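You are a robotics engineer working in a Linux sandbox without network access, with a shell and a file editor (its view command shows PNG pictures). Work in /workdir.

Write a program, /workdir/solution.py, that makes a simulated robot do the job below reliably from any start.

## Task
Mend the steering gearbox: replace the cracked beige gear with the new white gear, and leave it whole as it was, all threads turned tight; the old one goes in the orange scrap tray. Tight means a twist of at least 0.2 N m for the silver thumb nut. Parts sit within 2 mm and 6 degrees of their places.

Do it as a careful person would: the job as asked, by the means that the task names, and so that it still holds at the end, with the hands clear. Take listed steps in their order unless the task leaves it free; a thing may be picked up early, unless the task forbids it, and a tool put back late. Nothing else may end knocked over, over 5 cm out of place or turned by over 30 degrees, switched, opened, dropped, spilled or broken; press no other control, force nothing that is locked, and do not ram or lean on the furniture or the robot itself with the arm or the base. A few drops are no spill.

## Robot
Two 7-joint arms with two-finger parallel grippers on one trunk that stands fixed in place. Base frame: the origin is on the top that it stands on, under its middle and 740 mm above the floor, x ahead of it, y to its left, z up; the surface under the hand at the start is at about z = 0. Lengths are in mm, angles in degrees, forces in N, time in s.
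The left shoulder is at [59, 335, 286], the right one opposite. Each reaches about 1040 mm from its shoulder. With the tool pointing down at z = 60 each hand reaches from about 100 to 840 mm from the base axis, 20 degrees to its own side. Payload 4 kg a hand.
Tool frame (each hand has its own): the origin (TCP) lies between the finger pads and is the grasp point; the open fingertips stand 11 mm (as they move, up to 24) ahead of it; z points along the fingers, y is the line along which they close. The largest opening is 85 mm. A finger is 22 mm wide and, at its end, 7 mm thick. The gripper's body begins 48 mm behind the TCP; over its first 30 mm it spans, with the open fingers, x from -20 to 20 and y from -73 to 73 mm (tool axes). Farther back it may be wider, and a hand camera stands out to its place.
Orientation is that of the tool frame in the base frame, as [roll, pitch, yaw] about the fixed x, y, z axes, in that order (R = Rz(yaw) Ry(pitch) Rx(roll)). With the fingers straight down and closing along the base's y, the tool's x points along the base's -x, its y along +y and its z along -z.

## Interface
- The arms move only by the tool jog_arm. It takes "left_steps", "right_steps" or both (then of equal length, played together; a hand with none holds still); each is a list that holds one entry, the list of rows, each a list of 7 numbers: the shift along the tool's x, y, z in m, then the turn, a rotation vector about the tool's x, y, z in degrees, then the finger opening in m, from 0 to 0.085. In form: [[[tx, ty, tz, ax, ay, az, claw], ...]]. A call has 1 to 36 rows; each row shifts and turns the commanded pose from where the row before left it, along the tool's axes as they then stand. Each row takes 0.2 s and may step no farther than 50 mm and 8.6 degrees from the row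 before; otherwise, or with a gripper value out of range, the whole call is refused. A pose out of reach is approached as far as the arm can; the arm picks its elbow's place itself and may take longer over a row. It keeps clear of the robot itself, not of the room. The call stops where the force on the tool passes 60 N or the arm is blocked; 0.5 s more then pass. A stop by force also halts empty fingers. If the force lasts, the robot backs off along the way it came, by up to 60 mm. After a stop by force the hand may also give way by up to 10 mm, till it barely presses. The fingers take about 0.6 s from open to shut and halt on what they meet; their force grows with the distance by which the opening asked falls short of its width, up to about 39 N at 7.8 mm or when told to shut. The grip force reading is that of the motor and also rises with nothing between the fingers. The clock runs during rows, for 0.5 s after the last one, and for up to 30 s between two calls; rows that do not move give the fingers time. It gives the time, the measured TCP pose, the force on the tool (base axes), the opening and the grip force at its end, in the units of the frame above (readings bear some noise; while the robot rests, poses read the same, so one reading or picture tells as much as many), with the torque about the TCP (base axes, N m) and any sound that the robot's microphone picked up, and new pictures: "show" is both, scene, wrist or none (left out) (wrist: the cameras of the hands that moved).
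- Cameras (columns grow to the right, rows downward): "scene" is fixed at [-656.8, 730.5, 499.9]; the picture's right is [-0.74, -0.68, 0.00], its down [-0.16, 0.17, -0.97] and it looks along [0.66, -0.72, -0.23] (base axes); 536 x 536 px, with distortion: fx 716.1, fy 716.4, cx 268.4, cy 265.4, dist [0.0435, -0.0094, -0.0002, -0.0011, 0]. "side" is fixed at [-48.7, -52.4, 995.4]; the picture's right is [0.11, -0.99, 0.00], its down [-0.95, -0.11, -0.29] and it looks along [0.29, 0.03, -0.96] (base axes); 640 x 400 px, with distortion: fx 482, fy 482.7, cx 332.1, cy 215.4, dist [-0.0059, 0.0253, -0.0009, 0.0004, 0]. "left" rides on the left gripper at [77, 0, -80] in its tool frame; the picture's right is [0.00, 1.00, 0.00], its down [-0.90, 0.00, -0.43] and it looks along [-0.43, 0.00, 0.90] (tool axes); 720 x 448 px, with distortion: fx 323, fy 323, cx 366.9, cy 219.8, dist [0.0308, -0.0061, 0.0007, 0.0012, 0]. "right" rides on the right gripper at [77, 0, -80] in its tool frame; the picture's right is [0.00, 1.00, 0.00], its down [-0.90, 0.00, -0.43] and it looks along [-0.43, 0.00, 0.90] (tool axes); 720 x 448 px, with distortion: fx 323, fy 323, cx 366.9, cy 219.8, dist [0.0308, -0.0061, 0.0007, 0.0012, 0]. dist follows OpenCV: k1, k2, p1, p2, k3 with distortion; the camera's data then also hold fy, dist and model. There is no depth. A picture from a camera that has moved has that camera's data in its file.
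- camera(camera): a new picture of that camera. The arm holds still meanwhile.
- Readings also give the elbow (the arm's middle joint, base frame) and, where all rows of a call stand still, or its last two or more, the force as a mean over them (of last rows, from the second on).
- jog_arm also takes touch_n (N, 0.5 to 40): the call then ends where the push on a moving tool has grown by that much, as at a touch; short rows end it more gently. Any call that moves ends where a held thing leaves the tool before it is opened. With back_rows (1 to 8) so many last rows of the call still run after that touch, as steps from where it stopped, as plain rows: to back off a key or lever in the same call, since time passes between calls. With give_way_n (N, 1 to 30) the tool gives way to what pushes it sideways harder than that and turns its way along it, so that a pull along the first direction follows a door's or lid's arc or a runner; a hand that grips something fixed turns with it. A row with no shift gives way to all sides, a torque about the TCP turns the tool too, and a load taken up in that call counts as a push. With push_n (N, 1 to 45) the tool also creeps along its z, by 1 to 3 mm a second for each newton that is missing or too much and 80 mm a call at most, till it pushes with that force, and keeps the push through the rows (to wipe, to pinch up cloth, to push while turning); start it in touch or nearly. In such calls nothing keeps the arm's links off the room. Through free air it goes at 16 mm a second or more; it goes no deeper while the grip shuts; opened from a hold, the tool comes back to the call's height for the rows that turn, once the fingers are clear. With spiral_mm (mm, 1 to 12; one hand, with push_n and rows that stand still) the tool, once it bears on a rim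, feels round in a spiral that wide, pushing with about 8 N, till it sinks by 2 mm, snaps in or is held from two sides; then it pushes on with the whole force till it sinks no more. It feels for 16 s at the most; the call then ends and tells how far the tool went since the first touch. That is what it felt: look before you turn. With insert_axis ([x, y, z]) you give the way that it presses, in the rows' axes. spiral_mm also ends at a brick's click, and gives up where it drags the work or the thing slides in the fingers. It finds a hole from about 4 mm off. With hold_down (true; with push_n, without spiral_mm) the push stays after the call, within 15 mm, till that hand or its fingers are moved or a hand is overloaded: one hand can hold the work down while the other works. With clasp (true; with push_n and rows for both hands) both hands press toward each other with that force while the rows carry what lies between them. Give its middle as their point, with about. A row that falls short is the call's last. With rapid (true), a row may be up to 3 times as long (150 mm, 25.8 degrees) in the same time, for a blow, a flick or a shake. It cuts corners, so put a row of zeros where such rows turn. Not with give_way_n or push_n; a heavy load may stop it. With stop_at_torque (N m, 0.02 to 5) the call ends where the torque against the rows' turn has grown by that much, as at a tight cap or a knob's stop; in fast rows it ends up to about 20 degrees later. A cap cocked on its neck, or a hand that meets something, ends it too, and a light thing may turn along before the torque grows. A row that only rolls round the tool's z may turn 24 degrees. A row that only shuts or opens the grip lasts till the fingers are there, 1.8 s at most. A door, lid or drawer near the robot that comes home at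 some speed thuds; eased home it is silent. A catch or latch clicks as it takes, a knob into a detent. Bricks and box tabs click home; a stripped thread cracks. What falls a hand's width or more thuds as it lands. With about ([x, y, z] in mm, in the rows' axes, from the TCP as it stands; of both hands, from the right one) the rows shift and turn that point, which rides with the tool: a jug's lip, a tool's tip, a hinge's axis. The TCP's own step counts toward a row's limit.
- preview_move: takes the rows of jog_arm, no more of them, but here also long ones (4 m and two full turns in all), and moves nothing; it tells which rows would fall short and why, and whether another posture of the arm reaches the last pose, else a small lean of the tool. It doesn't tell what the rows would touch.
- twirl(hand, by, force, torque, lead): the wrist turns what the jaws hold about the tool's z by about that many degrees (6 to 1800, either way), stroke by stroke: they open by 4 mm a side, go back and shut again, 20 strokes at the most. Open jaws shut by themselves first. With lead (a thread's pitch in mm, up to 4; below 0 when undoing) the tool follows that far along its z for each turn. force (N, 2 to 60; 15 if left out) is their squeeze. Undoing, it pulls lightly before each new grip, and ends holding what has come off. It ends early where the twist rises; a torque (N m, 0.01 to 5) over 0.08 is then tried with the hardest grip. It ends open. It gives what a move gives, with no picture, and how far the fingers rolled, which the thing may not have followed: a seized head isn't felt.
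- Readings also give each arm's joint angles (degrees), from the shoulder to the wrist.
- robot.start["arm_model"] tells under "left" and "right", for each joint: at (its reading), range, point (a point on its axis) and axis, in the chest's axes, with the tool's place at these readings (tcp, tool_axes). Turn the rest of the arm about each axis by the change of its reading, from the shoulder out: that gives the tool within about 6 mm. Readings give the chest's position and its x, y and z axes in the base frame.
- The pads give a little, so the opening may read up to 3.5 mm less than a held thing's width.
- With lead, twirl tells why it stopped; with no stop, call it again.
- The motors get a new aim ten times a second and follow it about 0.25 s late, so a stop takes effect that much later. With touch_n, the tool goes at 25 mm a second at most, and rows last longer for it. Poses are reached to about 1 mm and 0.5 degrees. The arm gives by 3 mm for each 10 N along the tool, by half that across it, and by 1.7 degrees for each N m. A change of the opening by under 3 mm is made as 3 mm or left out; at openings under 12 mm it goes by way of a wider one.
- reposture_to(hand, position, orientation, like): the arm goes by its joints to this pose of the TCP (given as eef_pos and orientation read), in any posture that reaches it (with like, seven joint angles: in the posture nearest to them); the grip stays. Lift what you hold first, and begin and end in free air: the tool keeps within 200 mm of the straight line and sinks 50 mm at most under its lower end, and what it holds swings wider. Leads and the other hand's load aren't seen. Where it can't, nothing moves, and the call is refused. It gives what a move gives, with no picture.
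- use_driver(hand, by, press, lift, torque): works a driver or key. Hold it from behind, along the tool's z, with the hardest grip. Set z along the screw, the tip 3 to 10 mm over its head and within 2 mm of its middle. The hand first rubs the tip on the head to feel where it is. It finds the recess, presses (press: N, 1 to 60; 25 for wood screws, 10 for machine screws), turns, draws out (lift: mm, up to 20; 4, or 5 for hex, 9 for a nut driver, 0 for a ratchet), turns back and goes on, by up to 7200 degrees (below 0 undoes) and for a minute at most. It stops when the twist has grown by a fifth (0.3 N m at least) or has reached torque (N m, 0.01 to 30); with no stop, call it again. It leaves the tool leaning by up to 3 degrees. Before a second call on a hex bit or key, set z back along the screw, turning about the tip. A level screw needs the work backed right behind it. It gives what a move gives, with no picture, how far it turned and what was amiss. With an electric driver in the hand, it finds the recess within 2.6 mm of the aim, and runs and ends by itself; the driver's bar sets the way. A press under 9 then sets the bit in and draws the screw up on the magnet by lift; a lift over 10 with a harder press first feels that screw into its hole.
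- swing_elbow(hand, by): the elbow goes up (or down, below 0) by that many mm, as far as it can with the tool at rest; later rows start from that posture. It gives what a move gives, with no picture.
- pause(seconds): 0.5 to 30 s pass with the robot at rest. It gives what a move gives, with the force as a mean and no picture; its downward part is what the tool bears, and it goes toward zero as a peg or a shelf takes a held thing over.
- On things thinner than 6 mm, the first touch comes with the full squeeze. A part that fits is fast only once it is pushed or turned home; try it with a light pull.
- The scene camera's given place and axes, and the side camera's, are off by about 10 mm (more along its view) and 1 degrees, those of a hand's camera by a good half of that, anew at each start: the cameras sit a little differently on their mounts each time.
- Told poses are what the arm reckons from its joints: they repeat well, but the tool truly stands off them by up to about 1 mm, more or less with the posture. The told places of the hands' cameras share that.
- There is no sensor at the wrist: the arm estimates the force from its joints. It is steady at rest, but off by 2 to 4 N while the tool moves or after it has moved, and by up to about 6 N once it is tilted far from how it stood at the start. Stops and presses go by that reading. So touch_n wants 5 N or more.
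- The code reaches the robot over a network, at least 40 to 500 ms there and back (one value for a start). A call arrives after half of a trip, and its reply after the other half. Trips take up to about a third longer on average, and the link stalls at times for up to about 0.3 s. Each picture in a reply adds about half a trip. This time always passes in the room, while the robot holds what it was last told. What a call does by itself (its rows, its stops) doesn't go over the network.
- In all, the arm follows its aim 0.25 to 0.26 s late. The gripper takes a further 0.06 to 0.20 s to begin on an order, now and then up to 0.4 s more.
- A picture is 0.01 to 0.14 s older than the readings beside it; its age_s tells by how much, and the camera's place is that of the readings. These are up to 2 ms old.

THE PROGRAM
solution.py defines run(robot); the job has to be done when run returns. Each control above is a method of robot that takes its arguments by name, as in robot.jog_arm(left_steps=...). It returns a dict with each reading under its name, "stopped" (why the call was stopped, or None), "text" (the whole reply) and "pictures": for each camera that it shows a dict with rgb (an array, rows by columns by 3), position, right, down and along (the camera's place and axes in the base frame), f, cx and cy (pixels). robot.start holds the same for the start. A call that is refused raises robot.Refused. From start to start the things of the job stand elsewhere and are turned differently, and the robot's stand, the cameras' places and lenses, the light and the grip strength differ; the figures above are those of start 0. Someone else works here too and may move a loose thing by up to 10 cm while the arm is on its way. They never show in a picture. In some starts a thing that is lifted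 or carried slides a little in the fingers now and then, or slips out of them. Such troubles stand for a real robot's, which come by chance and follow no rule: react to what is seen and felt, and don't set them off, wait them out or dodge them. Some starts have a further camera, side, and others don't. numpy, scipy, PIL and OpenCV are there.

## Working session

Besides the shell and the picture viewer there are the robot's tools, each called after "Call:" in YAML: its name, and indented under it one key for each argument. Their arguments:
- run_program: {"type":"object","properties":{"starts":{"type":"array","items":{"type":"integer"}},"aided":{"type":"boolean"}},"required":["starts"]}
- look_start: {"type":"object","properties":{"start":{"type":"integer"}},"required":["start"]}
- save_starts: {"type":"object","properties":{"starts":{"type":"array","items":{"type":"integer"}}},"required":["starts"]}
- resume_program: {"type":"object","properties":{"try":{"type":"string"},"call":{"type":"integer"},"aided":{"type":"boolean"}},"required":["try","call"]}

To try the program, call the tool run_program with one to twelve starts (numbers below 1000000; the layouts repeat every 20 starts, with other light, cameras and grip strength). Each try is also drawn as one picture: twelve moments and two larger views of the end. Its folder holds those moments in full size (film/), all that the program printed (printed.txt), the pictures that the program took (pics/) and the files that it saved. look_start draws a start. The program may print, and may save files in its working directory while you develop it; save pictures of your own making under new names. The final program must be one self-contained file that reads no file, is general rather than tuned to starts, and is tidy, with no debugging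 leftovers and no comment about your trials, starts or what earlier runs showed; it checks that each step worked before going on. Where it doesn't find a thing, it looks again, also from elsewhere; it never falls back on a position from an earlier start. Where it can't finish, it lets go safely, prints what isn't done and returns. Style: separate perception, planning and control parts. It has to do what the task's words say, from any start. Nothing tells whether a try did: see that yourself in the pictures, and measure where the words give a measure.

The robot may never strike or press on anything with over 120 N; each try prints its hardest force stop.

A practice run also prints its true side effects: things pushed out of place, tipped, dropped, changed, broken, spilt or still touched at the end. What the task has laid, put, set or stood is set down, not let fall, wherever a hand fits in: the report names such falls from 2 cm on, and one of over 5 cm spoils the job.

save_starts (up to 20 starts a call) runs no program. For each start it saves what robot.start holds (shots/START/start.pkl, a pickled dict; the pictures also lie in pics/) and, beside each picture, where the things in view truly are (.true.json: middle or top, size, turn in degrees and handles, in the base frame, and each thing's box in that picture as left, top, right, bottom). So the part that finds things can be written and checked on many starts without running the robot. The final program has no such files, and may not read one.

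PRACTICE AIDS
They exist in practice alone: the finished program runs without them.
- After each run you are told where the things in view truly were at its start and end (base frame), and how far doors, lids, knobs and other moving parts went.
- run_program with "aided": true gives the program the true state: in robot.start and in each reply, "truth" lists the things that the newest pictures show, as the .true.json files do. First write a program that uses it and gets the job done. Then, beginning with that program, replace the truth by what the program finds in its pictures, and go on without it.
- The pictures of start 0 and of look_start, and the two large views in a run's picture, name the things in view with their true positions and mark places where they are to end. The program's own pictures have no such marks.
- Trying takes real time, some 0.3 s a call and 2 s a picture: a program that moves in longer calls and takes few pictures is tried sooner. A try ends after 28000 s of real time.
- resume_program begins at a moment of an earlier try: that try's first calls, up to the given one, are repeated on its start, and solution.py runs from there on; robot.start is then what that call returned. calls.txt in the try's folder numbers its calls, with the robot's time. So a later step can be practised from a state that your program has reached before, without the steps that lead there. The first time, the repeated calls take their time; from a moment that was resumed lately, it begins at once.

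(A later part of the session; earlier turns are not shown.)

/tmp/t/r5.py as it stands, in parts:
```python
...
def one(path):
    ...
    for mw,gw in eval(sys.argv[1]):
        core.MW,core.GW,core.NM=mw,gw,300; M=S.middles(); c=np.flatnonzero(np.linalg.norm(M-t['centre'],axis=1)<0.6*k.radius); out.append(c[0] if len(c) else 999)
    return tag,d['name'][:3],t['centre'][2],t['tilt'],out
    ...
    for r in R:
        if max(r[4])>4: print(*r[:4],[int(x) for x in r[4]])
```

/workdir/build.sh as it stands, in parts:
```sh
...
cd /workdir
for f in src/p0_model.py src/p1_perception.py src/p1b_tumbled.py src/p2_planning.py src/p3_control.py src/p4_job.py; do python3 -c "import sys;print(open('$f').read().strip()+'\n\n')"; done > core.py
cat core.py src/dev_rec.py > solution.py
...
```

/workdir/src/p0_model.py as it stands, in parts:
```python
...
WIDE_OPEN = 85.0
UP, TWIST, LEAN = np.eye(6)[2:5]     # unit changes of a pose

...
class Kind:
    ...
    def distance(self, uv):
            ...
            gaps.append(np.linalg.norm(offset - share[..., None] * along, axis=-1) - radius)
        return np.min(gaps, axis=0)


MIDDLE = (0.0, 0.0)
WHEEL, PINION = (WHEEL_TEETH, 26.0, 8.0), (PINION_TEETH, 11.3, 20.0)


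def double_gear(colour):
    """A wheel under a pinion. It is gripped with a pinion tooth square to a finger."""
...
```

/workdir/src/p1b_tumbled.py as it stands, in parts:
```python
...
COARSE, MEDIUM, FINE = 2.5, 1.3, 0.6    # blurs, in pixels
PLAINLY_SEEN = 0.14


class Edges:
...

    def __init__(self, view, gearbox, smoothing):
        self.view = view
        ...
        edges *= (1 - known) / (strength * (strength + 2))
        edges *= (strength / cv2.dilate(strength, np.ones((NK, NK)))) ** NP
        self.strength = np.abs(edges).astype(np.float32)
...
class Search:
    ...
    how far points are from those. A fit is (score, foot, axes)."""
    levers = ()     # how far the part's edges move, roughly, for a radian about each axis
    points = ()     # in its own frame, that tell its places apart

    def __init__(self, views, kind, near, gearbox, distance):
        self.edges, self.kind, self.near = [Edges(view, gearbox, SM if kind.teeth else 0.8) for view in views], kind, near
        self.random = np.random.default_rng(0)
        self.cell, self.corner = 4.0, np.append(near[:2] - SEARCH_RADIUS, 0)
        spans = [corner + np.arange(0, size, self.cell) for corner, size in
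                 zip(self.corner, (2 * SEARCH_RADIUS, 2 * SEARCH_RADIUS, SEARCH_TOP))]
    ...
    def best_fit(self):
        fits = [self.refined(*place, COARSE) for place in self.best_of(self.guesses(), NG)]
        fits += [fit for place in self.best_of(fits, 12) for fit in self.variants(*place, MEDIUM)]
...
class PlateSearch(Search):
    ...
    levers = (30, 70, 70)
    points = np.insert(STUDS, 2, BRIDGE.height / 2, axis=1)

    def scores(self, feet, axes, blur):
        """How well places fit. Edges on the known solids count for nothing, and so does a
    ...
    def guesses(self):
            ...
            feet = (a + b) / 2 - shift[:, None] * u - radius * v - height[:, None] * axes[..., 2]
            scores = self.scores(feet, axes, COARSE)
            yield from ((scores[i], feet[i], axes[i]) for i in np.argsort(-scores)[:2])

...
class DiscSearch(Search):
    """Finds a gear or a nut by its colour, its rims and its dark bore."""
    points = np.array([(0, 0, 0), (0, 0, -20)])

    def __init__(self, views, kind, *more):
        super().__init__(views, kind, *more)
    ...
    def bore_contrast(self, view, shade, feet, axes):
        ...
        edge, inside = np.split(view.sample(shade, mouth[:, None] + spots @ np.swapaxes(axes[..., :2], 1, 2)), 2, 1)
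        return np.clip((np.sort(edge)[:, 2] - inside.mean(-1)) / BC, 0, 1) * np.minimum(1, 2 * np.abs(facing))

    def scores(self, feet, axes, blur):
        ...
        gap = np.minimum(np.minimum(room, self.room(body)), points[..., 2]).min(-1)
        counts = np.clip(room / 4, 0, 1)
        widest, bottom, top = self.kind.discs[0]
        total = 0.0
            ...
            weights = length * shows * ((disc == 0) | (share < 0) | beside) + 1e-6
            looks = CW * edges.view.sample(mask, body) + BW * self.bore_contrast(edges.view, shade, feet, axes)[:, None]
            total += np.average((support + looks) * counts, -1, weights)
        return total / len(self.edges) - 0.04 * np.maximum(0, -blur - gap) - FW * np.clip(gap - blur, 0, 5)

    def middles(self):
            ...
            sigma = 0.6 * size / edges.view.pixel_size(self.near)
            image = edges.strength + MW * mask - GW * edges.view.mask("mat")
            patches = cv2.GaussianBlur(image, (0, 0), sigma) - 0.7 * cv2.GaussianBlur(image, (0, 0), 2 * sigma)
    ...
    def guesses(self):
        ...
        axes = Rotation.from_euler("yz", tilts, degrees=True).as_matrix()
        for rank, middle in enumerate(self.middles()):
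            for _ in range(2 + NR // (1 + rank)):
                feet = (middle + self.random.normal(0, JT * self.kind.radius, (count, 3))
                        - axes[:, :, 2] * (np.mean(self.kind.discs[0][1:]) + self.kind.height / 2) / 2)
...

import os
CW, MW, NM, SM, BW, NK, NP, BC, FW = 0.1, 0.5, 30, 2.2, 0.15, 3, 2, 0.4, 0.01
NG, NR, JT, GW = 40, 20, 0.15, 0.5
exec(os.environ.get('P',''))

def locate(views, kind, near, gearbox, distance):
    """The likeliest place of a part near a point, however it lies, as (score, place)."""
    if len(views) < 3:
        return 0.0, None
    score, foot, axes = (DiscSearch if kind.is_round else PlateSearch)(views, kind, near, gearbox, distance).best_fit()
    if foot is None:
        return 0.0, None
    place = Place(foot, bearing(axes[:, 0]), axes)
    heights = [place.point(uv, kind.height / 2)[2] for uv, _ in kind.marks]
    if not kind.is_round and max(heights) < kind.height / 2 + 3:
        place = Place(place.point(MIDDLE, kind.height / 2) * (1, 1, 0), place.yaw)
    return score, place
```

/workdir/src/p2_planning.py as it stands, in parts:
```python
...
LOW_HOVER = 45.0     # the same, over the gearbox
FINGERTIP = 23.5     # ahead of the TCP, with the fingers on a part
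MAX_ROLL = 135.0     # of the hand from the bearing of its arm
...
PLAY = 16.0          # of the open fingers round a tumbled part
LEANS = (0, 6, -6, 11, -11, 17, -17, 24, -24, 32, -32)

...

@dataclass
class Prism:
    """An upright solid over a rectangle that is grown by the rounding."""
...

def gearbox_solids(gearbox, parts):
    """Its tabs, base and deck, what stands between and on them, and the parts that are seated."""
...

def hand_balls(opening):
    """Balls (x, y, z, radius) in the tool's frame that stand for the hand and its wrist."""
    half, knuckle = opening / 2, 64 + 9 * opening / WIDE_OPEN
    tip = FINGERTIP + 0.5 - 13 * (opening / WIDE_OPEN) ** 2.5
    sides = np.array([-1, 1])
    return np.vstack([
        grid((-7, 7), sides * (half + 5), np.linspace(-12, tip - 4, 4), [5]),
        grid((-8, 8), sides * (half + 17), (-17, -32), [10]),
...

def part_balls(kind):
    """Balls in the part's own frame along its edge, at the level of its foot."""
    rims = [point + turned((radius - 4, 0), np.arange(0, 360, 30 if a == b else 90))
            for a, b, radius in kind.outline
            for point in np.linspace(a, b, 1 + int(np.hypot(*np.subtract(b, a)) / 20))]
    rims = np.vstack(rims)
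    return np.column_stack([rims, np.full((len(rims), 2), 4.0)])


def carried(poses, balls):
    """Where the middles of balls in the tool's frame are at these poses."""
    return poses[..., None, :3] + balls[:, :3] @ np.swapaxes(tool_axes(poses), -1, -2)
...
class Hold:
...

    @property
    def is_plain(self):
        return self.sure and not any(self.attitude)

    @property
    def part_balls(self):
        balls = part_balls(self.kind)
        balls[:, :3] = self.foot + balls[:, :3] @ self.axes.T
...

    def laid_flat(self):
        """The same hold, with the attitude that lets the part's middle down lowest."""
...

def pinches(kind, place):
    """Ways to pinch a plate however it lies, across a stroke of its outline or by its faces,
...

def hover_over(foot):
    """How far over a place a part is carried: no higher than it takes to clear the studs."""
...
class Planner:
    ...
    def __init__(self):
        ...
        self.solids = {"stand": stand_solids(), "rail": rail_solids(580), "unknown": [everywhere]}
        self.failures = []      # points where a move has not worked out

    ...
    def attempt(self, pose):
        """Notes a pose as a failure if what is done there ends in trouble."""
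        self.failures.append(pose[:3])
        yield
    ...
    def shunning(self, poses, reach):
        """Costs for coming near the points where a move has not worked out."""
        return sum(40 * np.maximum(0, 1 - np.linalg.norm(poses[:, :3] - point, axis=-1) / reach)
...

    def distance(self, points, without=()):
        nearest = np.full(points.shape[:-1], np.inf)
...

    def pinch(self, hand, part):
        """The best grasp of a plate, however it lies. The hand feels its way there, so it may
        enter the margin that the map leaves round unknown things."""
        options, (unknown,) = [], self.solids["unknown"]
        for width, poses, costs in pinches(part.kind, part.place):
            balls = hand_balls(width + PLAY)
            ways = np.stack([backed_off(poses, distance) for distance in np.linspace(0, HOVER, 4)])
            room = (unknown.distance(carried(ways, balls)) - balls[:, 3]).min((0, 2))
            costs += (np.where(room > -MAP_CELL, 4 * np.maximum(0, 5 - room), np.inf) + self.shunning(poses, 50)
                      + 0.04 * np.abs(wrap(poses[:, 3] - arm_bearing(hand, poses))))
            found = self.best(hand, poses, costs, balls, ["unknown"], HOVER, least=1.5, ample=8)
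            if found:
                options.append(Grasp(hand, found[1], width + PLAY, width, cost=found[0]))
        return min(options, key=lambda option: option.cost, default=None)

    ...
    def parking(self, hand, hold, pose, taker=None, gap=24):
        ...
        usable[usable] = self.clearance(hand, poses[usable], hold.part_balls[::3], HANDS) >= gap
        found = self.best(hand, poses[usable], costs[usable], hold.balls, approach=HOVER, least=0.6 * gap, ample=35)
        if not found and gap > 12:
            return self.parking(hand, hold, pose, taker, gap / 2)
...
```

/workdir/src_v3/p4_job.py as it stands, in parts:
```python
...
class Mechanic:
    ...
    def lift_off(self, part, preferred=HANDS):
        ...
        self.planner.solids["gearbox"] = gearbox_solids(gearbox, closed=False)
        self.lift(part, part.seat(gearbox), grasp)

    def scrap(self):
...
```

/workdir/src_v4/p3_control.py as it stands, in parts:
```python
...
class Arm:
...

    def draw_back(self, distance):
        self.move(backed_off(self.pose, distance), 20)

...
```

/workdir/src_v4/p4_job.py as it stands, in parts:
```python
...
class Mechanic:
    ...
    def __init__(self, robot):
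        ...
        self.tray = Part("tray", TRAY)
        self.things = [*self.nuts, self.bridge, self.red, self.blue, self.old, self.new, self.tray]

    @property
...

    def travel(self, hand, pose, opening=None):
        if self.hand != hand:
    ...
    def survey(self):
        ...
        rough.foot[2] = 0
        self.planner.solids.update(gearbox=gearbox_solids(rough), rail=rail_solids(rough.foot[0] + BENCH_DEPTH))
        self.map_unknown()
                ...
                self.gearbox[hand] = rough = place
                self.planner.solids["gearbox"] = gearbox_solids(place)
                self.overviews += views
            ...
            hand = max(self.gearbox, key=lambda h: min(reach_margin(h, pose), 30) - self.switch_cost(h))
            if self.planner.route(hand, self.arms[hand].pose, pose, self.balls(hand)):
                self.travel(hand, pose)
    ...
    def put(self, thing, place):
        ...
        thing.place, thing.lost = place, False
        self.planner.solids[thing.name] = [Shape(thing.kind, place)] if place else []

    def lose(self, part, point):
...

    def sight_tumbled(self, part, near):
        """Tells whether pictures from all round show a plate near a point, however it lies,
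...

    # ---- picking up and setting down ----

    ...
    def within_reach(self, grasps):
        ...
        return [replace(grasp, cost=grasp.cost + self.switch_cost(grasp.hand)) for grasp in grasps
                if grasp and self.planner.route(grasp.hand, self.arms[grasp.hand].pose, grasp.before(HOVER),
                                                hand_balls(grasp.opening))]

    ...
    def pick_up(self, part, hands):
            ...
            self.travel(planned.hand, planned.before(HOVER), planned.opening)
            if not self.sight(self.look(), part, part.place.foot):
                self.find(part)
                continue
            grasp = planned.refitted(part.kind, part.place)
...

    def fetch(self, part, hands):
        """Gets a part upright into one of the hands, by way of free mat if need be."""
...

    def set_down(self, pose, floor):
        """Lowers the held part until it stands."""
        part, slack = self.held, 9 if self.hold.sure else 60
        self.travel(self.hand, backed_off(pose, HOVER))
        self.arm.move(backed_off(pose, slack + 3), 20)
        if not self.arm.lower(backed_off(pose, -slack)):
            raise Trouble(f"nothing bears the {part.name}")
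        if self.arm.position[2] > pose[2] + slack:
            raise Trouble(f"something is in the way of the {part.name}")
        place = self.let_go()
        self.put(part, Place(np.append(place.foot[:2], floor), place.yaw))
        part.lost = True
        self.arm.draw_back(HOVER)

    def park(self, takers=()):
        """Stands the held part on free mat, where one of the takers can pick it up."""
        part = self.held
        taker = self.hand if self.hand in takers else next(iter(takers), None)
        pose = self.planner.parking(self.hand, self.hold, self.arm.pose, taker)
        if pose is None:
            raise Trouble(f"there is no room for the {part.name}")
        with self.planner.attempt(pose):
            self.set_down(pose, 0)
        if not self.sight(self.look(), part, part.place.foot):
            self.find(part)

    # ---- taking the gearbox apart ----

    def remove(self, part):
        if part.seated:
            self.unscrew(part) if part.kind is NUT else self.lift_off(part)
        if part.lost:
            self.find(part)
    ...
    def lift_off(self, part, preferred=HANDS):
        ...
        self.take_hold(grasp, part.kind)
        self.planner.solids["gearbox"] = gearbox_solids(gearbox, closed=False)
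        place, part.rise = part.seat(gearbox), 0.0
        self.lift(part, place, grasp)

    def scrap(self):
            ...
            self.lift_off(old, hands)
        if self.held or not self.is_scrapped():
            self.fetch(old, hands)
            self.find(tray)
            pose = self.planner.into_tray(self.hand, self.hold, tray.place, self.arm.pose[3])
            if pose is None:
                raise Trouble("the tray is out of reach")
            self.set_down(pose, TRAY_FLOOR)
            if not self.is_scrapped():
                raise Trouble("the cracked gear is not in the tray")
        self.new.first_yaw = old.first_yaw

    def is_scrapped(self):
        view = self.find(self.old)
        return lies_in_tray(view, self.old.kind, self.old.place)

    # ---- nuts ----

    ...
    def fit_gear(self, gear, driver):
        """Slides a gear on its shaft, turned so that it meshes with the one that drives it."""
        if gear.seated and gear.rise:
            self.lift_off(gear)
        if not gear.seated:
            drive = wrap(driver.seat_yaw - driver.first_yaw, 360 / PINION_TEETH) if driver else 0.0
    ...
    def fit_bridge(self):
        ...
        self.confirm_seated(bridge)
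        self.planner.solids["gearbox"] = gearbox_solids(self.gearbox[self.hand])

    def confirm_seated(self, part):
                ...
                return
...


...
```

```bash
cd /tmp/t; sed -i 's/np.linalg.norm(M-t\[.centre.\],axis=1)<0.6\*k.radius/np.linalg.norm((M-t["centre"])*(1,1,0.4),axis=1)<0.6*k.radius/; s/out.append(c\[0\] if len(c) else 999)/out.append(c[0] if len(c) else 999); dz=M[c[0]][2]-t["centre"][2] if len(c) else 0/; s/t\[.tilt.\],out$/t["tilt"],out,dz/; s/if max(r\[4\])>4: print(\*r\[:4\],\[int(x) for x in r\[4\]\])/if max(r[4])>4 or abs(r[5])>7: print(*r[:4],[int(x) for x in r[4]],r[5])/' r5.py;  export OMP_NUM_THREADS=1; python3 r5.py "[(.5,0),(.5,.3),(.5,.7),(.2,.5),(1,.5),(.5,1.5),(.5,.5)]"
```

```text
40/109 nut 8.0 0 [0, 0, 0, 0, 0, 0, 0] 8.0
42/207 nut 108.0 180 [999, 999, 999, 999, 999, 999, 999] 0
42/268 nut 8.0 0 [0, 0, 0, 4, 0, 0, 0] 8.0
42/351 cra 107.0 0 [0, 0, 0, 0, 0, 0, 0] -11.0
43/267 nut 10.0 50 [999, 999, 999, 999, 999, 999, 999] 0
43/374 red 17.0 0 [0, 0, 0, 0, 0, 0, 0] -9.0
44/466 red 17.0 0 [15, 11, 14, 17, 8, 14, 14] -5.0
46/270 nut 8.0 0 [0, 0, 0, 0, 0, 0, 0] 8.0
46/309 red 17.0 0 [0, 0, 0, 0, 0, 0, 0] -9.0
47/182 nut 8.0 0 [1, 1, 0, 1, 0, 0, 0] 8.0
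47/248 nut 13.0 90 [12, 10, 17, 19, 10, 27, 12] 3.0
48/287 nut 8.0 0 [999, 62, 43, 71, 51, 22, 57] 12.0
48/364 nut 114.0 0 [999, 3, 1, 3, 1, 2, 1] 6.0
48/446 blu 67.0 164 [0, 0, 0, 6, 0, 0, 0] -3.0
49/262 red 17.0 0 [0, 0, 0, 0, 0, 0, 0] -9.0
49/385 red 17.0 0 [0, 0, 0, 0, 0, 0, 0] -9.0
50/174 nut 8.0 0 [2, 2, 0, 2, 0, 0, 2] 8.0
50/273 red 17.0 0 [0, 0, 0, 0, 0, 0, 0] -9.0
51/172 nut 8.0 0 [0, 0, 0, 0, 0, 0, 0] 8.0
51/234 nut 8.0 0 [1, 0, 0, 0, 0, 0, 0] 8.0
51/364 new 11.0 177 [6, 7, 7, 28, 4, 8, 7] -3.0
53/180 nut 114.0 0 [999, 5, 4, 4, 4, 3, 4] 6.0
```

```bash
cd /tmp/t; cat > e.py <<'E'
from ed import F
f=F('p1b_tumbled.py')
f.rep("self.random.normal(0, JT * self.kind.radius, (count, 3))","self.random.normal(0, (JT * self.kind.radius,) * 2 + (6,), (count, 3))")
f.rep("NG, NR, JT, GW = 40, 20, 0.15, 0.5","NG, NR, JT, GW, NM = 40, 20, 0.15, 0.7, 60")
f.rep("range(2 + NR // (1 + rank))","range(3 + NR // (1 + rank))")
f.save()
E
python3 e.py; cd /workdir; ./build.sh; cd /tmp/t
export OMP_NUM_THREADS=1; python3 r1.py > r1.out; awk '{for(i=1;i<=NF;i++) if($i=="found") s=$(i+1); if ($0~/BAD/ || s<0.45) print}' r1.out | sed 's/ rank/ r/; s/ true / T/; s/ flip / F/; s/ found / =/' | cut -c1-110; grep -c . r1.out
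```

```text
42/207  nut 2   n5 z108 t180 off  30 r -1 d 0.0 T0.33>0.40 e1.8 F0.32 =0.41 e  1.8 dz  1.4 t 171 15s 
43/267  nut 2   n5 z 10 t 50 off  32 r -1 d 0.0 T0.34>0.38 e0.5 F0.25 =0.28 e 24.2 dz 17.1 t  30 15s BAD
43/425  cracked n5 z 10 t180 off 256 r 56 d 9.2 T0.27>0.27 e1.5 F0.17 =0.27 e  1.0 dz -0.0 t 178 17s 
44/159  nut 2   n5 z 13 t 90 off  80 r  1 d 7.4 T0.32>0.37 e1.6 F0.27 =0.36 e  1.0 dz -0.1 t  85 15s 
44/466  red gea n5 z 17 t  0 off 187 r 14 d 4.5 T0.23>0.24 e0.7 F0.07 =0.23 e  1.1 dz -0.5 t   0 17s 
47/248  nut 3   n5 z 13 t 90 off 195 r 17 d 3.3 T0.23>0.27 e1.1 F0.24 =0.27 e  1.2 dz -1.1 t  86 16s 
49/602  nut 1   n5 z 13 t 77 off  58 r  0 d 6.7 T0.23>0.26 e1.1 F0.39 =0.39 e  2.5 dz -0.6 t  80 17s BAD
51/282  red gea n5 z 22 t 11 off 103 r  0 d 9.8 T0.43>0.44 e0.6 F0.18 =0.44 e  1.0 dz  0.4 t  11 17s 
51/310  blue ge n5 z 27 t 50 off 111 r  0 d 2.2 T0.38>0.40 e0.5 F0.33 =0.40 e  0.5 dz  0.0 t  51 21s 
53/475  new gea n5 z 10 t  0 off  54 r  0 d 5.1 T0.44>0.44 e0.6 F0.37 =0.44 e  0.3 dz  0.1 t   2 19s 
50
```

```bash
cd /tmp/t; cat > e.py <<'E'
from ed import F
# ---------------- perception ----------------
f=F('p1b_tumbled.py')
f.rep("PLAINLY_SEEN = 0.14\n","")
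f.rep("def __init__(self, view, gearbox, smoothing):","def __init__(self, view, gearbox, smoothing, thinning):")
f.rep("np.ones((NK, NK)))) ** NP","np.ones((3, 3)))) ** thinning")
f.sub("    levers = ()     # how far","        self.random =",'''    levers = ()     # how far the part's edges move, roughly, for a radian about each axis
    points = ()     # in its own frame, that tell its places apart
    plain = 1.0     # the score from which a fit is believed

    def __init__(self, views, kind, near, gearbox, distance):
        self.kind, self.near = kind, near
        self.edges = [Edges(view, gearbox, 2.2 if kind.teeth else 0.8, 2 * kind.is_round) for view in views]
''')
f.rep("self.guesses(), NG)","self.guesses(), 40)")
f.rep("    points = np.insert(STUDS, 2, BRIDGE.height / 2, axis=1)\n","    points = np.insert(STUDS, 2, BRIDGE.height / 2, axis=1)\n    plain = 0.14\n")
f.rep("    points = np.array([(0, 0, 0), (0, 0, -20)])\n","    points = np.array([(0, 0, 0), (0, 0, -20)])\n    plain = 0.32\n")
f.rep("/ BC, 0, 1)","/ 0.4, 0, 1)")
f.rep("""            looks = CW * edges.view.sample(mask, body) + BW * self.bore_contrast(edges.view, shade, feet, axes)[:, None]
            total += np.average((support + looks) * counts, -1, weights)
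""","""            support += 0.1 * edges.view.sample(mask, body)
            support += 0.15 * self.bore_contrast(edges.view, shade, feet, axes)[:, None]
            total += np.average(support * np.clip(room / 4, 0, 1), -1, weights)
""")
f.rep("        counts = np.clip(room / 4, 0, 1)\n","")
f.rep("- FW * np.clip","- 0.01 * np.clip")
f.rep("MW * mask - GW * edges","0.5 * mask - 0.7 * edges")
f.rep("[:NM]]","[:60]]")
f.sub("        for rank, middle in enumerate(self.middles()):","                scores = self.scores(feet, axes, COARSE)\n                yield from ((scores[i], feet[i], axes[i]) for i in np.argsort(-scores)[:3])","""        level = (np.mean(self.kind.discs[0][1:]) + self.kind.height / 2) / 2
        spread = (0.15 * self.kind.radius, 0.15 * self.kind.radius, 6)
        for rank, middle in enumerate(self.middles(), 1):
            for _ in range(3 + 20 // rank):
                feet = self.random.normal(middle, spread, (count, 3)) - level * axes[..., 2]
""")
i=f.s.index("import os\n")
f.s=f.s[:i]+'''def locate(views, kind, near, gearbox, distance):
    """The likeliest place of a part near a point, however it lies, as (certainty, place);
    from a certainty of 1 on it is plainly seen. The faces of a plate are not told apart."""
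    search = (DiscSearch if kind.is_round else PlateSearch)(views, kind, near, gearbox, distance)
    score, foot, axes = search.best_fit()
    if foot is None:
        return 0.0, None
    if not kind.is_round and axes[2, 2] < 0:
        foot, axes = foot + kind.height * axes[:, 2], axes * (1, -1, -1)
    place = Place(foot, bearing(axes[:, 0]), axes)
    on_mat = Place(place.point(MIDDLE, kind.height / 2) * (1, 1, 0), place.yaw)
    return score / search.plain, on_mat if kind.apart(place, on_mat) < 3 else place
'''
f.save()
# ---------------- model ----------------
f=F('p0_model.py')
f.rep("""        return np.min(gaps, axis=0)

""","""        return np.min(gaps, axis=0)

    def apart(self, one, other):
        \"\"\"How far the marks on its two faces move, at the most, between two places.\"\"\"
        return max(np.linalg.norm(one.point(uv, height) - other.point(uv, height))
                   for uv, _ in self.marks for height in (0, self.height))

""")
f.rep("UP, TWIST, LEAN = np.eye(6)[2:5]     # unit changes of a pose","UP, TWIST, LEAN = np.eye(6)[2:5]     # unit changes of a pose")
f.save()
# ---------------- planning ----------------
f=F('p2_planning.py')
f.rep("FINGERTIP = 23.5     # ahead of the TCP, with the fingers on a part","FINGERTIP = 23.5     # ahead of the TCP, with the fingers on a narrow part")
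f.rep("LEANS = (0, 6,","LEAN_RANGE = (-44, 64)  # that keeps the camera and its bracket off the mat\nLEANS = (0, 6,")
f.sub("def gearbox_solids(gearbox, parts):","def hand_balls(",'''class Assembly:
    """The gearbox's frame, what stands in and on it, and those of the parts that are seated."""

    def __init__(self, place, parts):
        shafts = ((INPUT_SHAFT, 56), (MIDDLE_SHAFT, 66), (OUTPUT_SHAFT, 76))
        columns = [(MOTOR_SHAFT, 13, 66), (MOTOR_SHAFT, 28, 50),
                   *((post, 6, 50) for post in FRAME_MIDDLE + grid((-86, 86), (-34, 34))),
                   *((shaft, *size) for shaft, collar in shafts for size in ((6, collar), (3, SHAFT_TOP))),
                   *((stud, *size) for stud in STUDS for size in ((7, 92), (3, STUD_TOP)))]
        middle = place.point(FRAME_MIDDLE)
        self.place, self.parts = place, parts
        self.hull = Prism(middle, (120, 50), 1, 0, 122, place.yaw)
        self.fixed = [*(Prism(middle, half, 1, *heights, place.yaw) for half, *heights in FRAME),
                      *(Prism(place.point(uv), (0, 0), radius, 0, top) for uv, radius, top in columns)]

    def distance(self, points):
        seated = [Shape(part.kind, part.seat(self.place)) for part in self.parts if part.seated]
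        gaps = self.hull.distance(points)
        near = points[gaps < 80]
        gaps[gaps < 80] = np.min([solid.distance(near) for solid in self.fixed + seated], axis=0)
        return gaps


def tray_solids(place):
    half = np.divide(TRAY_SIZE, 2) - 4
    walls = [Prism(place.point(half * side), half * np.abs(side[::-1]), 4, 0, TRAY.height, place.yaw)
             for side in ((1, 0), (-1, 0), (0, 1), (0, -1))]
    return [Prism(place.foot, half, 4, 0, TRAY_FLOOR, place.yaw), *walls]


def fingertip(opening):
    """How far the fingertips stand ahead of the TCP."""
    return FINGERTIP + 0.5 - 13 * (opening / WIDE_OPEN) ** 2.5


''')
f.rep("    tip = FINGERTIP + 0.5 - 13 * (opening / WIDE_OPEN) ** 2.5\n    sides","    sides")
f.rep("np.linspace(-12, tip - 4, 4)","np.linspace(-12, fingertip(opening) - 4, 4)")
f.sub("def part_balls(kind):","def carried(",'''def part_balls(kind):
    """Balls in the part's own frame along its edges."""
    rings = [((0, 0, z, 4), radius, 30 if radius > 20 else 60)
             for radius, bottom, top in kind.discs for z in {bottom + 4, max(bottom + 4, top - 4)}]
    rings = rings or [((*point, 4, 4), radius, 90) for a, b, radius in kind.outline
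                      for point in np.linspace(a, b, 1 + int(np.hypot(*np.subtract(b, a)) / 20))]
    return np.vstack([middle + np.pad(turned((radius - 4, 0), np.arange(0, 360, step)), ((0, 0), (0, 2)))
                      for middle, radius, step in rings])


''')
f.rep("""    @property
    def part_balls(self):""","""    @property
    def slant(self):
        \"\"\"Of the hand's way to where it sets the part down: an unsure hold comes from above.\"\"\"
        return 0.0 if self.sure else -self.attitude[0]

    @property
    def part_balls(self):""")
f.sub("    def laid_flat(self):","@dataclass\nclass Grasp:",'''    def righted(self, reach=1.0):
        """The same hold, with the attitude that lets the part down lowest, and a round one most
        nearly upright, within that share of the range of leans."""
        def awkwardness(hold):
            pose = hold.poses_for(np.zeros(3), 0)[0]
            tilt = np.degrees(np.arccos(np.clip(tool_axes(pose)[2] @ hold.axes[:, 2], -1, 1)))
            height = carried(pose, hold.part_balls)[:, 2].mean()
            return height + 0.1 * np.hypot(*hold.attitude) + 0.8 * tilt * self.kind.is_round

        angles = np.arange(-36, 37, 4)
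        attitudes = grid(np.linspace(*LEAN_RANGE, 28), [0]) if self.kind.is_round else grid(angles, angles)
        return min((replace(self, attitude=tuple(reach * pair)) for pair in attitudes), key=awkwardness)


''')
f.sub("def pinches(kind, place):","def hover_over(",'''def pinch_axes(lines, swings):
    """Tool axes that close along the lines, swung about them from the steepest way down."""
    down = lines * lines[:, 2:] - (0, 0, 1) + 1e-6
    down /= np.linalg.norm(down, axis=-1, keepdims=True)
    ahead = Rotation.from_rotvec(lines * swings[:, None], degrees=True).apply(down)
    return np.stack([np.cross(lines, ahead), lines, ahead], -1)


def plate_pinches(kind, place):
    """Ways to pinch a plate, across a stroke of its outline or by its faces, as (width, poses, costs)."""
    for a, b, radius in kind.outline:
        length = np.hypot(*np.subtract(b, a))
        along = np.subtract(b, a) / length
        middles = np.array([place.point(uv, kind.height / 2)
                            for uv in np.linspace(a - 6 * along, b + 6 * along, 1 + int(length / 8))])
        levers = np.linalg.norm((middles - place.point((kind.grip_at, 0)))[:, :2], axis=-1)
        across = np.append(turned(along, 90), 0)
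        for width, line, depths, bother in ((2 * radius, across, (2.7, 6, 11), 0),
                                            (kind.height, (0, 0, 1), (-4, 1, 6), 10)):
            number, sign, swing, depth = grid(range(len(middles)), (1, -1), np.arange(-36, 37, 12), depths).T
            number, axes = number.astype(int), pinch_axes(np.outer(sign, place.axes @ line), swing)
            ahead = depth - 11 * np.abs(axes[..., 0] @ place.axes[:, 2]) - FINGERTIP
            poses = pose_of(middles[number] + axes[..., 2] * ahead[:, None], axes)
            costs = bother + 0.15 * levers[number] + 0.7 * (depths[-1] - depth)
            for side in (1, -1):
                pad = grid((-9, 0, 9), [side * (width / 2 - 1)], FINGERTIP - np.array([1.5, 5, 9]))
                costs[Shape(kind, place).distance(carried(poses, pad)).min(-1) >= 0] = np.inf
            yield width, poses, costs


def disc_pinches(kind, place):
    """Ways to pinch a round part across one of its discs, as (width, poses, costs). What costs
    most is a tilt that the hand cannot take out by leaning."""
    for radius, bottom, top in kind.discs:
        width, heights = 2 * radius - 0.3, np.linspace(bottom + 3, top - 3, 2 + int((top - bottom) / 15))
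        height, angle, swing, aside, depth = grid(heights, np.arange(0, 360, 15), np.arange(-64, 65, 8),
                                                  (-7, 0, 7), (3, 6, 10)).T
        axes = pinch_axes(turned((1, 0), angle) @ place.axes[:, :2].T, swing)
        touch = axes[..., 0] * aside[:, None] + axes[..., 2] * (fingertip(width) - depth)[:, None]
        poses = pose_of(place.foot + np.outer(height, place.axes[:, 2]) - touch, axes)
        outward, _, ahead = (place.axes[:, 2] @ axes).T
        wanted = np.degrees(np.arctan2(outward, -ahead))
        lean = np.clip(wanted, *LEAN_RANGE)
        yield width, poses, np.abs(wanted - lean) + 0.2 * np.abs(lean) + 0.6 * np.abs(aside) + 1.2 * (10 - depth)


''')
f.rep("self.failures = []      # points where a move has not worked out","self.failures = []      # poses where a move has not worked out")
f.rep("self.failures.append(pose[:3])","self.failures.append(pose)")
f.sub('        """Costs for coming near the points','    def distance(self, points, without','''        """Costs for coming near the poses where a move has not worked out."""
        marks = np.array([(0, 0, 0), (40, 0, 0)])
        gaps = (np.linalg.norm(carried(poses, marks) - carried(pose, marks), axis=-1).max(-1)
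                for pose in self.failures)
        return sum(40 * np.maximum(0, 1 - gap / reach) for gap in gaps)

''')
f.sub("    def pinch(self, hand, part):","            found = self.best(hand, poses, costs, balls, [\"unknown\"]",'''    def pinch(self, hand, part):
        """The best grasp of a part, however it lies. The hand feels its way there, so it may
        enter the margin that the map leaves round unknown things."""
        options, (unknown,) = [], self.solids["unknown"]
        for width, poses, costs in (disc_pinches if part.kind.is_round else plate_pinches)(part.kind, part.place):
            fit = ((poses[:, 4] >= LEAN_RANGE[0]) & (poses[:, 4] <= LEAN_RANGE[1]) & (np.abs(poses[:, 5]) < 50)
                   & (lowest_point(poses, hand_balls(width)) > -0.5))
            poses, costs, balls = poses[fit], costs[fit], hand_balls(width + PLAY)
            ways = np.stack([backed_off(poses, distance) for distance in np.linspace(0, HOVER, 4)])
            room = (unknown.distance(carried(ways, balls)) - balls[:, 3]).min((0, 2))
            costs += (np.where(room > -2 * MAP_CELL, 4 * np.maximum(0, 5 - room), np.inf)
                      + self.shunning(poses, 50) + 0.3 * np.hypot(*poses[:, 4:].T)
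                      + 0.04 * np.abs(wrap(poses[:, 3] - arm_bearing(hand, poses))))
''')
f.rep("""        found = self.best(hand, poses[usable], costs[usable], hold.balls, approach=HOVER, least=0.6 * gap, ample=35)
""","""        found = self.best(hand, poses[usable], costs[usable], hold.balls, (), HOVER, hold.slant, 0.6 * gap, 35)
""")
f.save()
E
python3 e.py; cat /tmp/t/plan.py | head -70
```

```text
"""whole job on true layouts, with perception and touch stubbed"""
import sys,time,traceback; sys.path.insert(0,'/workdir')
from core import *
import core
from fake import Fake
def dry(n,move=None):
    f=Fake(n); T={t['name']:t for t in f.truth}; f.note=lambda *a:None
    m=Mechanic(f); P=m.planner; out=[]
    b=T['silver bridge plate']; box=Place(np.array([*b['centre'][:2],0.]),90); m.gearbox={h:box for h in HANDS}
    tr=T.get('orange scrap tray',dict(centre=[box.foot[0],box.foot[1]-275],yaw=90)); m.put(m.tray,Place(np.array([*tr['centre'][:2],0.]),tr['yaw']))
    lf=T['gearbox leaflet']; P.solids['gearbox']=gearbox_solids(box)
    P.solids['unknown']=[Prism(lf['centre'],(225,115-75*z/265),0,0,z+30,lf['yaw']) for z in range(0,265,30)]+[Prism((-250,0),(140,900),0,0,280),Prism((800,0),(220,900),0,0,280),Prism((0,900),(900,230),0,0,280),Prism((0,-900),(900,230),0,0,280)]
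    w=T['new white gear']; m.put(m.new,Place(np.array([*w['centre'][:2],0.]),w['yaw']))
    m.rests={h:rest_pose(h,box.foot) for h in HANDS}
    for h in HANDS:
        a=m.arms[h]; a.move(ready_pose(h)); P.solids[h]=a.solids()
        def lower(pose,force=7,a=a):
            sd=sys._getframe(1).f_code.co_name=='set_down'
            a.move(backed_off(pose,9) if sd else pose); return sd
        a.lower=lower; a.withstands=lambda t:True; a.reposture=lambda p,a=a:(out.append('REPOST'),a.move(p))
    for h in HANDS: m.travel(h,m.rests[h])
    m.rest()
    m.look=lambda:True; m.close_on=lambda *a:m.arm.grip(0); m.slide_in_grip=lambda:0; m.map_unknown=lambda:None
    def sight(v,t,near): 
        if v: t.lost=False
        return bool(v)
    m.sight=sight
    def cs(p): p.seated=True
    m.confirm_seated=cs; m.is_scrapped=lambda:m.find(m.old); m.thread_holds=lambda:m.bridge.seated and m.new.seated
    sd,lf_=m.set_down,m.lift
    def set_down(p,fl): out.append(f'>{p[:2].round().astype(int).tolist()}'.replace(' ','')+(f'L{p[4]:.0f}' if abs(p[4])>1 else '')); sd(p,fl)
    def lift(part,pl,g): out.append(f'{part.name[:3]}:{g.hand[0]}'+(f'(l{g.pose[4]:.0f}s{g.slant:.0f})' if g.pose[4] or g.slant else '')); lf_(part,pl,g)
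    m.set_down,m.lift=set_down,lift
    try:
        for words,step,args in list(m.steps())[2:]: step(*args)
    except Trouble as e: out.append('FAIL '+words+': '+str(e))
    except Exception: out.append(traceback.format_exc())
    return ' '.join(out)+f" t={f.s['t']:.0f}"
def one(n):
    t=time.time(); return f'{n} {dry(n)} {time.time()-t:.0f}s'
if __name__=='__main__':
    from multiprocessing import Pool
    for r in Pool(4).imap(one,map(int,sys.argv[1:])): print(r,flush=True)
```

```bash
cd /tmp/t; cat > e.py <<'E'
from ed import F
f=F('p4_job.py')
f.rep("""        self.things = [*self.nuts, self.bridge, self.red, self.blue, self.old, self.new, self.tray]
""","""        self.things = [*self.nuts, self.bridge, self.red, self.blue, self.old, self.new, self.tray]
""")
f.rep("self.planner.solids.update(gearbox=gearbox_solids(rough), rail=rail_solids(rough.foot[0] + BENCH_DEPTH))",
      "self.planner.solids.update(gearbox=[Assembly(rough, self.things)],\n                                   rail=rail_solids(rough.foot[0] + BENCH_DEPTH))")
f.rep('self.planner.solids["gearbox"] = gearbox_solids(place)','self.planner.solids["gearbox"] = [Assembly(place, self.things)]')
f.rep("        self.planner.solids[thing.name] = [Shape(thing.kind, place)] if place else []\n",
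"""        if not place:
            self.planner.solids.pop(thing.name, None)
        else:
            self.planner.solids[thing.name] = tray_solids(place) if thing is self.tray else [Shape(thing.kind, place)]
""")
f.sub("    def sight_tumbled(self, part, near):","    # ---- picking up and setting down ----",'''    def sight_standing(self, thing, near):
        """A picture, from one of a few sides, that shows a thing standing near a point; or None."""
        for z, turn in ((190, 0), (260, 100), (190, 160)):
            view = self.look_at(near, z + 2 * thing.kind.radius - 56, turn)
            if self.sight(view, thing, near):
                self.map_unknown()
                return view
        return None

    def locate_near(self, part, point, z):
        """A part's place by pictures from all round a point, as (certainty, place). A nut is
        easily seen in other things, so their places are ruled out for it."""
        without = ("unknown", *HANDS, *(t.name for t in self.things if t is part or part.kind is not NUT))
        for hand in sorted(self.gearbox, key=lambda h: np.linalg.norm(point - SHOULDER[h]) + 25 * self.switch_cost(h)):
            views = self.views_round(hand, point, z, -14)
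            if len(views) >= 3:
                return locate(views, part.kind, point, self.gearbox[hand],
                              lambda points: self.planner.distance(points, without))
        return 0.0, None

    def sight_lying(self, part, near):
        """Tells whether a part shows near a point, however it lies, and notes its place if so.
        What is faint or far off is looked at again from round about it."""
        certainty, place = self.locate_near(part, near + (0, 0, 40), 240)
        self.link.robot.note('lying', part.name, near.round(), round(certainty, 2), place and (place.point(MIDDLE, part.kind.height / 2).round(1), place.axes[:, 2].round(2)))
        if certainty > 0.6 and (certainty < 1.2 or np.hypot(*(place.foot - near)[:2]) > 70):
            middle = place.point(MIDDLE, part.kind.height / 2)
            certainty, place = self.locate_near(part, middle, max(middle[2] + 110, 160 + part.kind.radius))
            self.link.robot.note('closer', round(certainty, 2), place and (place.point(MIDDLE, part.kind.height / 2).round(1), place.axes[:, 2].round(2)))
        if certainty < 1:
            return False
        if part.kind.apart(place, part.seat(self.gearbox[self.hand])) < 3.5:
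            self.put(part, None)
            part.seated = True
            raise Trouble(f"the {part.name} has fallen onto its seat")
        self.put(part, place)
        return True

    def find(self, thing):
        """Looks for a thing where it was last, or where overviews show its like; then it looks
        round anew, and at last where it may have rolled to. A part that has left its place
        may lie at any angle."""
        def spots():
            yield from [last] if thing.place else likely_spots(self.overviews, thing.kind)[:3]
            if not self.held:
                yield from likely_spots(self.look_round(), thing.kind)[:5]
            if thing.lost:
                yield from last + np.pad(turned((220, 0), np.arange(0, 360, 60)), ((0, 0), (0, 1)))

        last = thing.place and thing.place.foot * (1, 1, 0)
        sight = self.sight_lying if thing.place and thing is not self.tray else self.sight_standing
        if not any(sight(thing, spot) for spot in spots()):
            raise Trouble(f"the {thing.name} is not to be seen")

''')
f.sub("            if not self.sight(self.look(), part, part.place.foot):\n                self.find(part)\n                continue","    def fetch(self",'''            expected = part.place
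            if not self.sight(self.look(), part, expected.foot):
                self.find(part)
                if part.kind.apart(part.place, expected) < 4:
                    return self.salvage(part)
                continue
            grasp = planned.refitted(part.kind, part.place)
            self.link.robot.note('pick', part.name, planned.pose.round(1), planned.slant, round(planned.cost), (grasp.pose - planned.pose).round(1))
            if np.abs(grasp.pose - planned.pose).max() < 4:
                part.lost = True
                self.take_hold(grasp, part.kind)
                return self.lift(part, part.place, grasp)
        raise Trouble(f"the {part.name} does not stay where it is seen")

    def salvage(self, part):
        """Pinches a part that no ordinary grasp gets at, and draws it out: a plate straight up."""
        part.lost = True
        grasps = self.within_reach(self.planner.pinch(hand, part) for hand in self.gearbox)
        if not grasps:
            raise Trouble(f"no hand can get at the {part.name}")
        grasp = min(grasps, key=lambda grasp: grasp.cost)
        self.link.robot.note('pinch', grasp.hand, grasp.pose.round(1), grasp.width, round(grasp.cost))
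        with self.planner.attempt(grasp.pose):
            self.travel(grasp.hand, grasp.before(HOVER), grasp.opening)
            self.descend(grasp, 40, 4)
            self.close_on(grasp.width, 3)
            pose = self.arm.pose
            out = backed_off(pose + 3 * UP, HOVER) if part.kind.is_round else pose + (STUD_TOP + 20) * UP
            if self.arm.move(out, 5, touch_n=18):
                self.arm.lower(pose)
                raise Trouble(f"the {part.name} is caught on something")
        self.held, self.hold = part, replace(Hold.of(part.kind, part.place, pose, grasp.opening), sure=False)
        self.put(part, None)

''')
f.sub("    def set_down(self, pose, floor):","    # ---- taking the gearbox apart ----",'''    def set_down(self, pose, floor):
        """Lowers the held part until it stands."""
        part, slack, slant = self.held, 9 if self.hold.sure else 50, self.hold.slant
        self.travel(self.hand, backed_off(pose, HOVER, slant))
        self.arm.move(backed_off(pose, slack + 3, slant), 20)
        if not self.arm.lower(backed_off(pose, -slack, slant)):
            raise Trouble(f"nothing bears the {part.name}")
        if self.arm.position[2] > pose[2] + slack:
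            raise Trouble(f"something is in the way of the {part.name}")
        place = self.let_go()
        self.put(part, Place(np.append(place.foot[:2], floor), place.yaw))
        part.lost = True
        self.arm.draw_back(HOVER, slant)

    def park(self, takers=()):
        """Stands the held part on free mat, as nearly upright as the hand can lean, where one
        of the takers can pick it up."""
        part, hold = self.held, self.hold
        taker = self.hand if self.hand in takers else next(iter(takers), None)
        for self.hold in [hold] if hold.sure else map(hold.righted, (1, 0.7, 0.4, 0)):
            pose = self.planner.parking(self.hand, self.hold, self.arm.pose, taker)
            if pose is not None and self.has_way(self.hand, backed_off(pose, HOVER, self.hold.slant), self.hold.balls):
                break
        else:
            raise Trouble(f"there is no room for the {part.name}")
        self.link.robot.note('park', part.name, pose.round(1))
        with self.planner.attempt(pose):
            self.set_down(pose, 0)
        if not (hold.sure and self.sight(self.look(), part, part.place.foot)):
            self.find(part)

''')
f.rep("""                if grasp and self.planner.route(grasp.hand, self.arms[grasp.hand].pose, grasp.before(HOVER),
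                                                hand_balls(grasp.opening))]""","""                if grasp and self.has_way(grasp.hand, grasp.before(HOVER), hand_balls(grasp.opening))]""")
f.rep("if self.planner.route(hand, self.arms[hand].pose, pose, self.balls(hand)):","if self.has_way(hand, pose, self.balls(hand)):")
f.rep("    def travel(self, hand, pose, opening=None):","""    def has_way(self, hand, pose, balls):
        return bool(self.planner.route(hand, self.arms[hand].pose, pose, balls))

    def travel(self, hand, pose, opening=None):""")
f.rep("""        self.planner.solids["gearbox"] = gearbox_solids(gearbox, closed=False)
        place, part.rise = part.seat(gearbox), 0.0
        self.lift(part, place, grasp)
""","""        self.lift(part, part.seat(gearbox), grasp)
""")
f.sub("        if self.held or not self.is_scrapped():","    # ---- nuts ----",'''        self.fetch(old, hands)
        self.find(tray)
        pose = self.planner.into_tray(self.hand, self.hold, tray.place, self.arm.pose[3])
        if pose is None:
            raise Trouble("the tray is out of reach")
        self.set_down(pose, TRAY_FLOOR)
        view = self.sight_standing(old, old.place.foot)
        if not (view and lies_in_tray(view, old.kind, old.place)):
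            old.lost = True
            raise Trouble("the cracked gear is not in the tray")
        self.new.first_yaw = old.first_yaw

''')
f.rep("""        if gear.seated and gear.rise:
            self.lift_off(gear)
""","")
f.rep("""        self.planner.solids["gearbox"] = gearbox_solids(self.gearbox[self.hand])
""","")
f.sub("        top = part.seat(self.gearbox[self.hand]).point(MIDDLE, part.kind.height)\n        for turn in (0, 90, 180):","        self.lose(part, top)",'''        top = part.seat(self.gearbox[self.hand]).point(MIDDLE, part.kind.height)
        for turn in (0, 90, 180):
            view = self.look_at(top, 200, turn) if turn else self.look()
            gearbox = self.gearbox[self.hand]
            place = view and check_seat(view, part.kind, part.seat(gearbox))
            self.link.robot.note('seated', part.name, place)
            if place:
                part.seat_yaw = place.yaw - gearbox.yaw
                return
''')
f.save()
f=F('p3_control.py')
f.rep("""    def draw_back(self, distance):
        self.move(backed_off(self.pose, distance), 20)""","""    def draw_back(self, distance, slant=0.0):
        self.move(backed_off(self.pose, distance, slant), 20)""")
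f.save()
E
python3 e.py; cd /workdir; ./build.sh; grep -n "sight_seated\|OUT_OF_MESH\|gearbox_solids\|laid_flat\|locate_plate\|is_scrapped\|sight_tumbled" src/*.py; cat fake.py
```

```text
src/dev_collect.py:24:    plan.solids['gearbox']=gearbox_solids(box); plan.solids['tray']=tray_solids(tray)
src/dev_drop.py:29:_st=Mechanic.sight_tumbled
src/dev_drop.py:30:def _sight_tumbled(self,part,near):
src/dev_drop.py:53:Mechanic.sight_tumbled=_sight_tumbled
src/dev_resume.py:10:    m.planner.solids['gearbox']=gearbox_solids(box,False); m.map_unknown(); m.rests={h:rest_pose(h,box.foot) for h in HANDS}
"""kinematic stand-in for planning tests"""
import numpy as np, pickle, glob, json
from scipy.spatial.transform import Rotation as Rot
class Refused(Exception): pass
class Fake:
    Refused=Refused
    def __init__(s,n):
        d=pickle.load(open(f'/workdir/shots/{n}/start.pkl','rb')); th={}
        for f in glob.glob(f'/workdir/shots/{n}/pics/*.true.json'):
            for t in json.load(open(f))['things']: th[t['name']]=t
        s.truth=list(th.values()); d['truth']=s.truth; s.start=d; s.s={k:v for k,v in d.items() if k!='pictures'}
    def camera(s,camera): return {'pictures':{camera:s.start['pictures'][camera]},'truth':s.truth}
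    def jog_arm(s,**k):
        h='left' if 'left_steps' in k else 'right'; side=1 if h=='left' else -1; st=s.s=dict(s.s)
        p=np.array(st[h+'_eef_pos'],float); R=Rot.from_euler('xyz',st[h+'_orientation'],degrees=True); q=list(st[h+'_joint angles'])
        sh=np.array([60,330*side,286.])
        def rel():
            M=R.as_matrix(); w=p-310*M[:,2]-sh; return np.degrees(np.arctan2(M[0,1],-M[1,1])-np.arctan2(w[1],w[0])),w
        assert len(k[h+'_steps'][0])<=36
        for r in k[h+'_steps'][0]:
            assert np.linalg.norm(r[:3])<=0.05 and (np.linalg.norm(r[3:6])<=8.6 or (r[3]==r[4]==0 and abs(r[5])<=24.0001)),r
            r0=rel()[0]; p=p+R.apply(r[:3])*1000; R=R*Rot.from_rotvec(r[3:6],degrees=True); st['t']+=0.2
            r1=rel()[0]; r0u=-side*q[6]; r0u=r0u+(r0-r0u+180)%360-180; q[6]=-side*(r0u+(r1-r0+180)%360-180); st[h+'_gripper_width']=r[6]*1000
        w=rel()[1]; d=np.linalg.norm(w); az=np.arctan2(w[1],w[0]); el=np.arcsin(w[2]/d)+np.arccos(np.clip((421**2+d*d-314**2)/(2*421*d),-1,1))
        q[0]=-side*np.degrees(az); st[h+'_elbow']=(sh+421*np.array([np.cos(el)*np.cos(az),np.cos(el)*np.sin(az),np.sin(el)])).tolist()
        st['t']+=0.7; st[h+'_eef_pos']=p.round(1).tolist(); st[h+'_orientation']=R.as_euler('xyz',degrees=True).round(1).tolist(); st[h+'_joint angles']=q
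        return st
```

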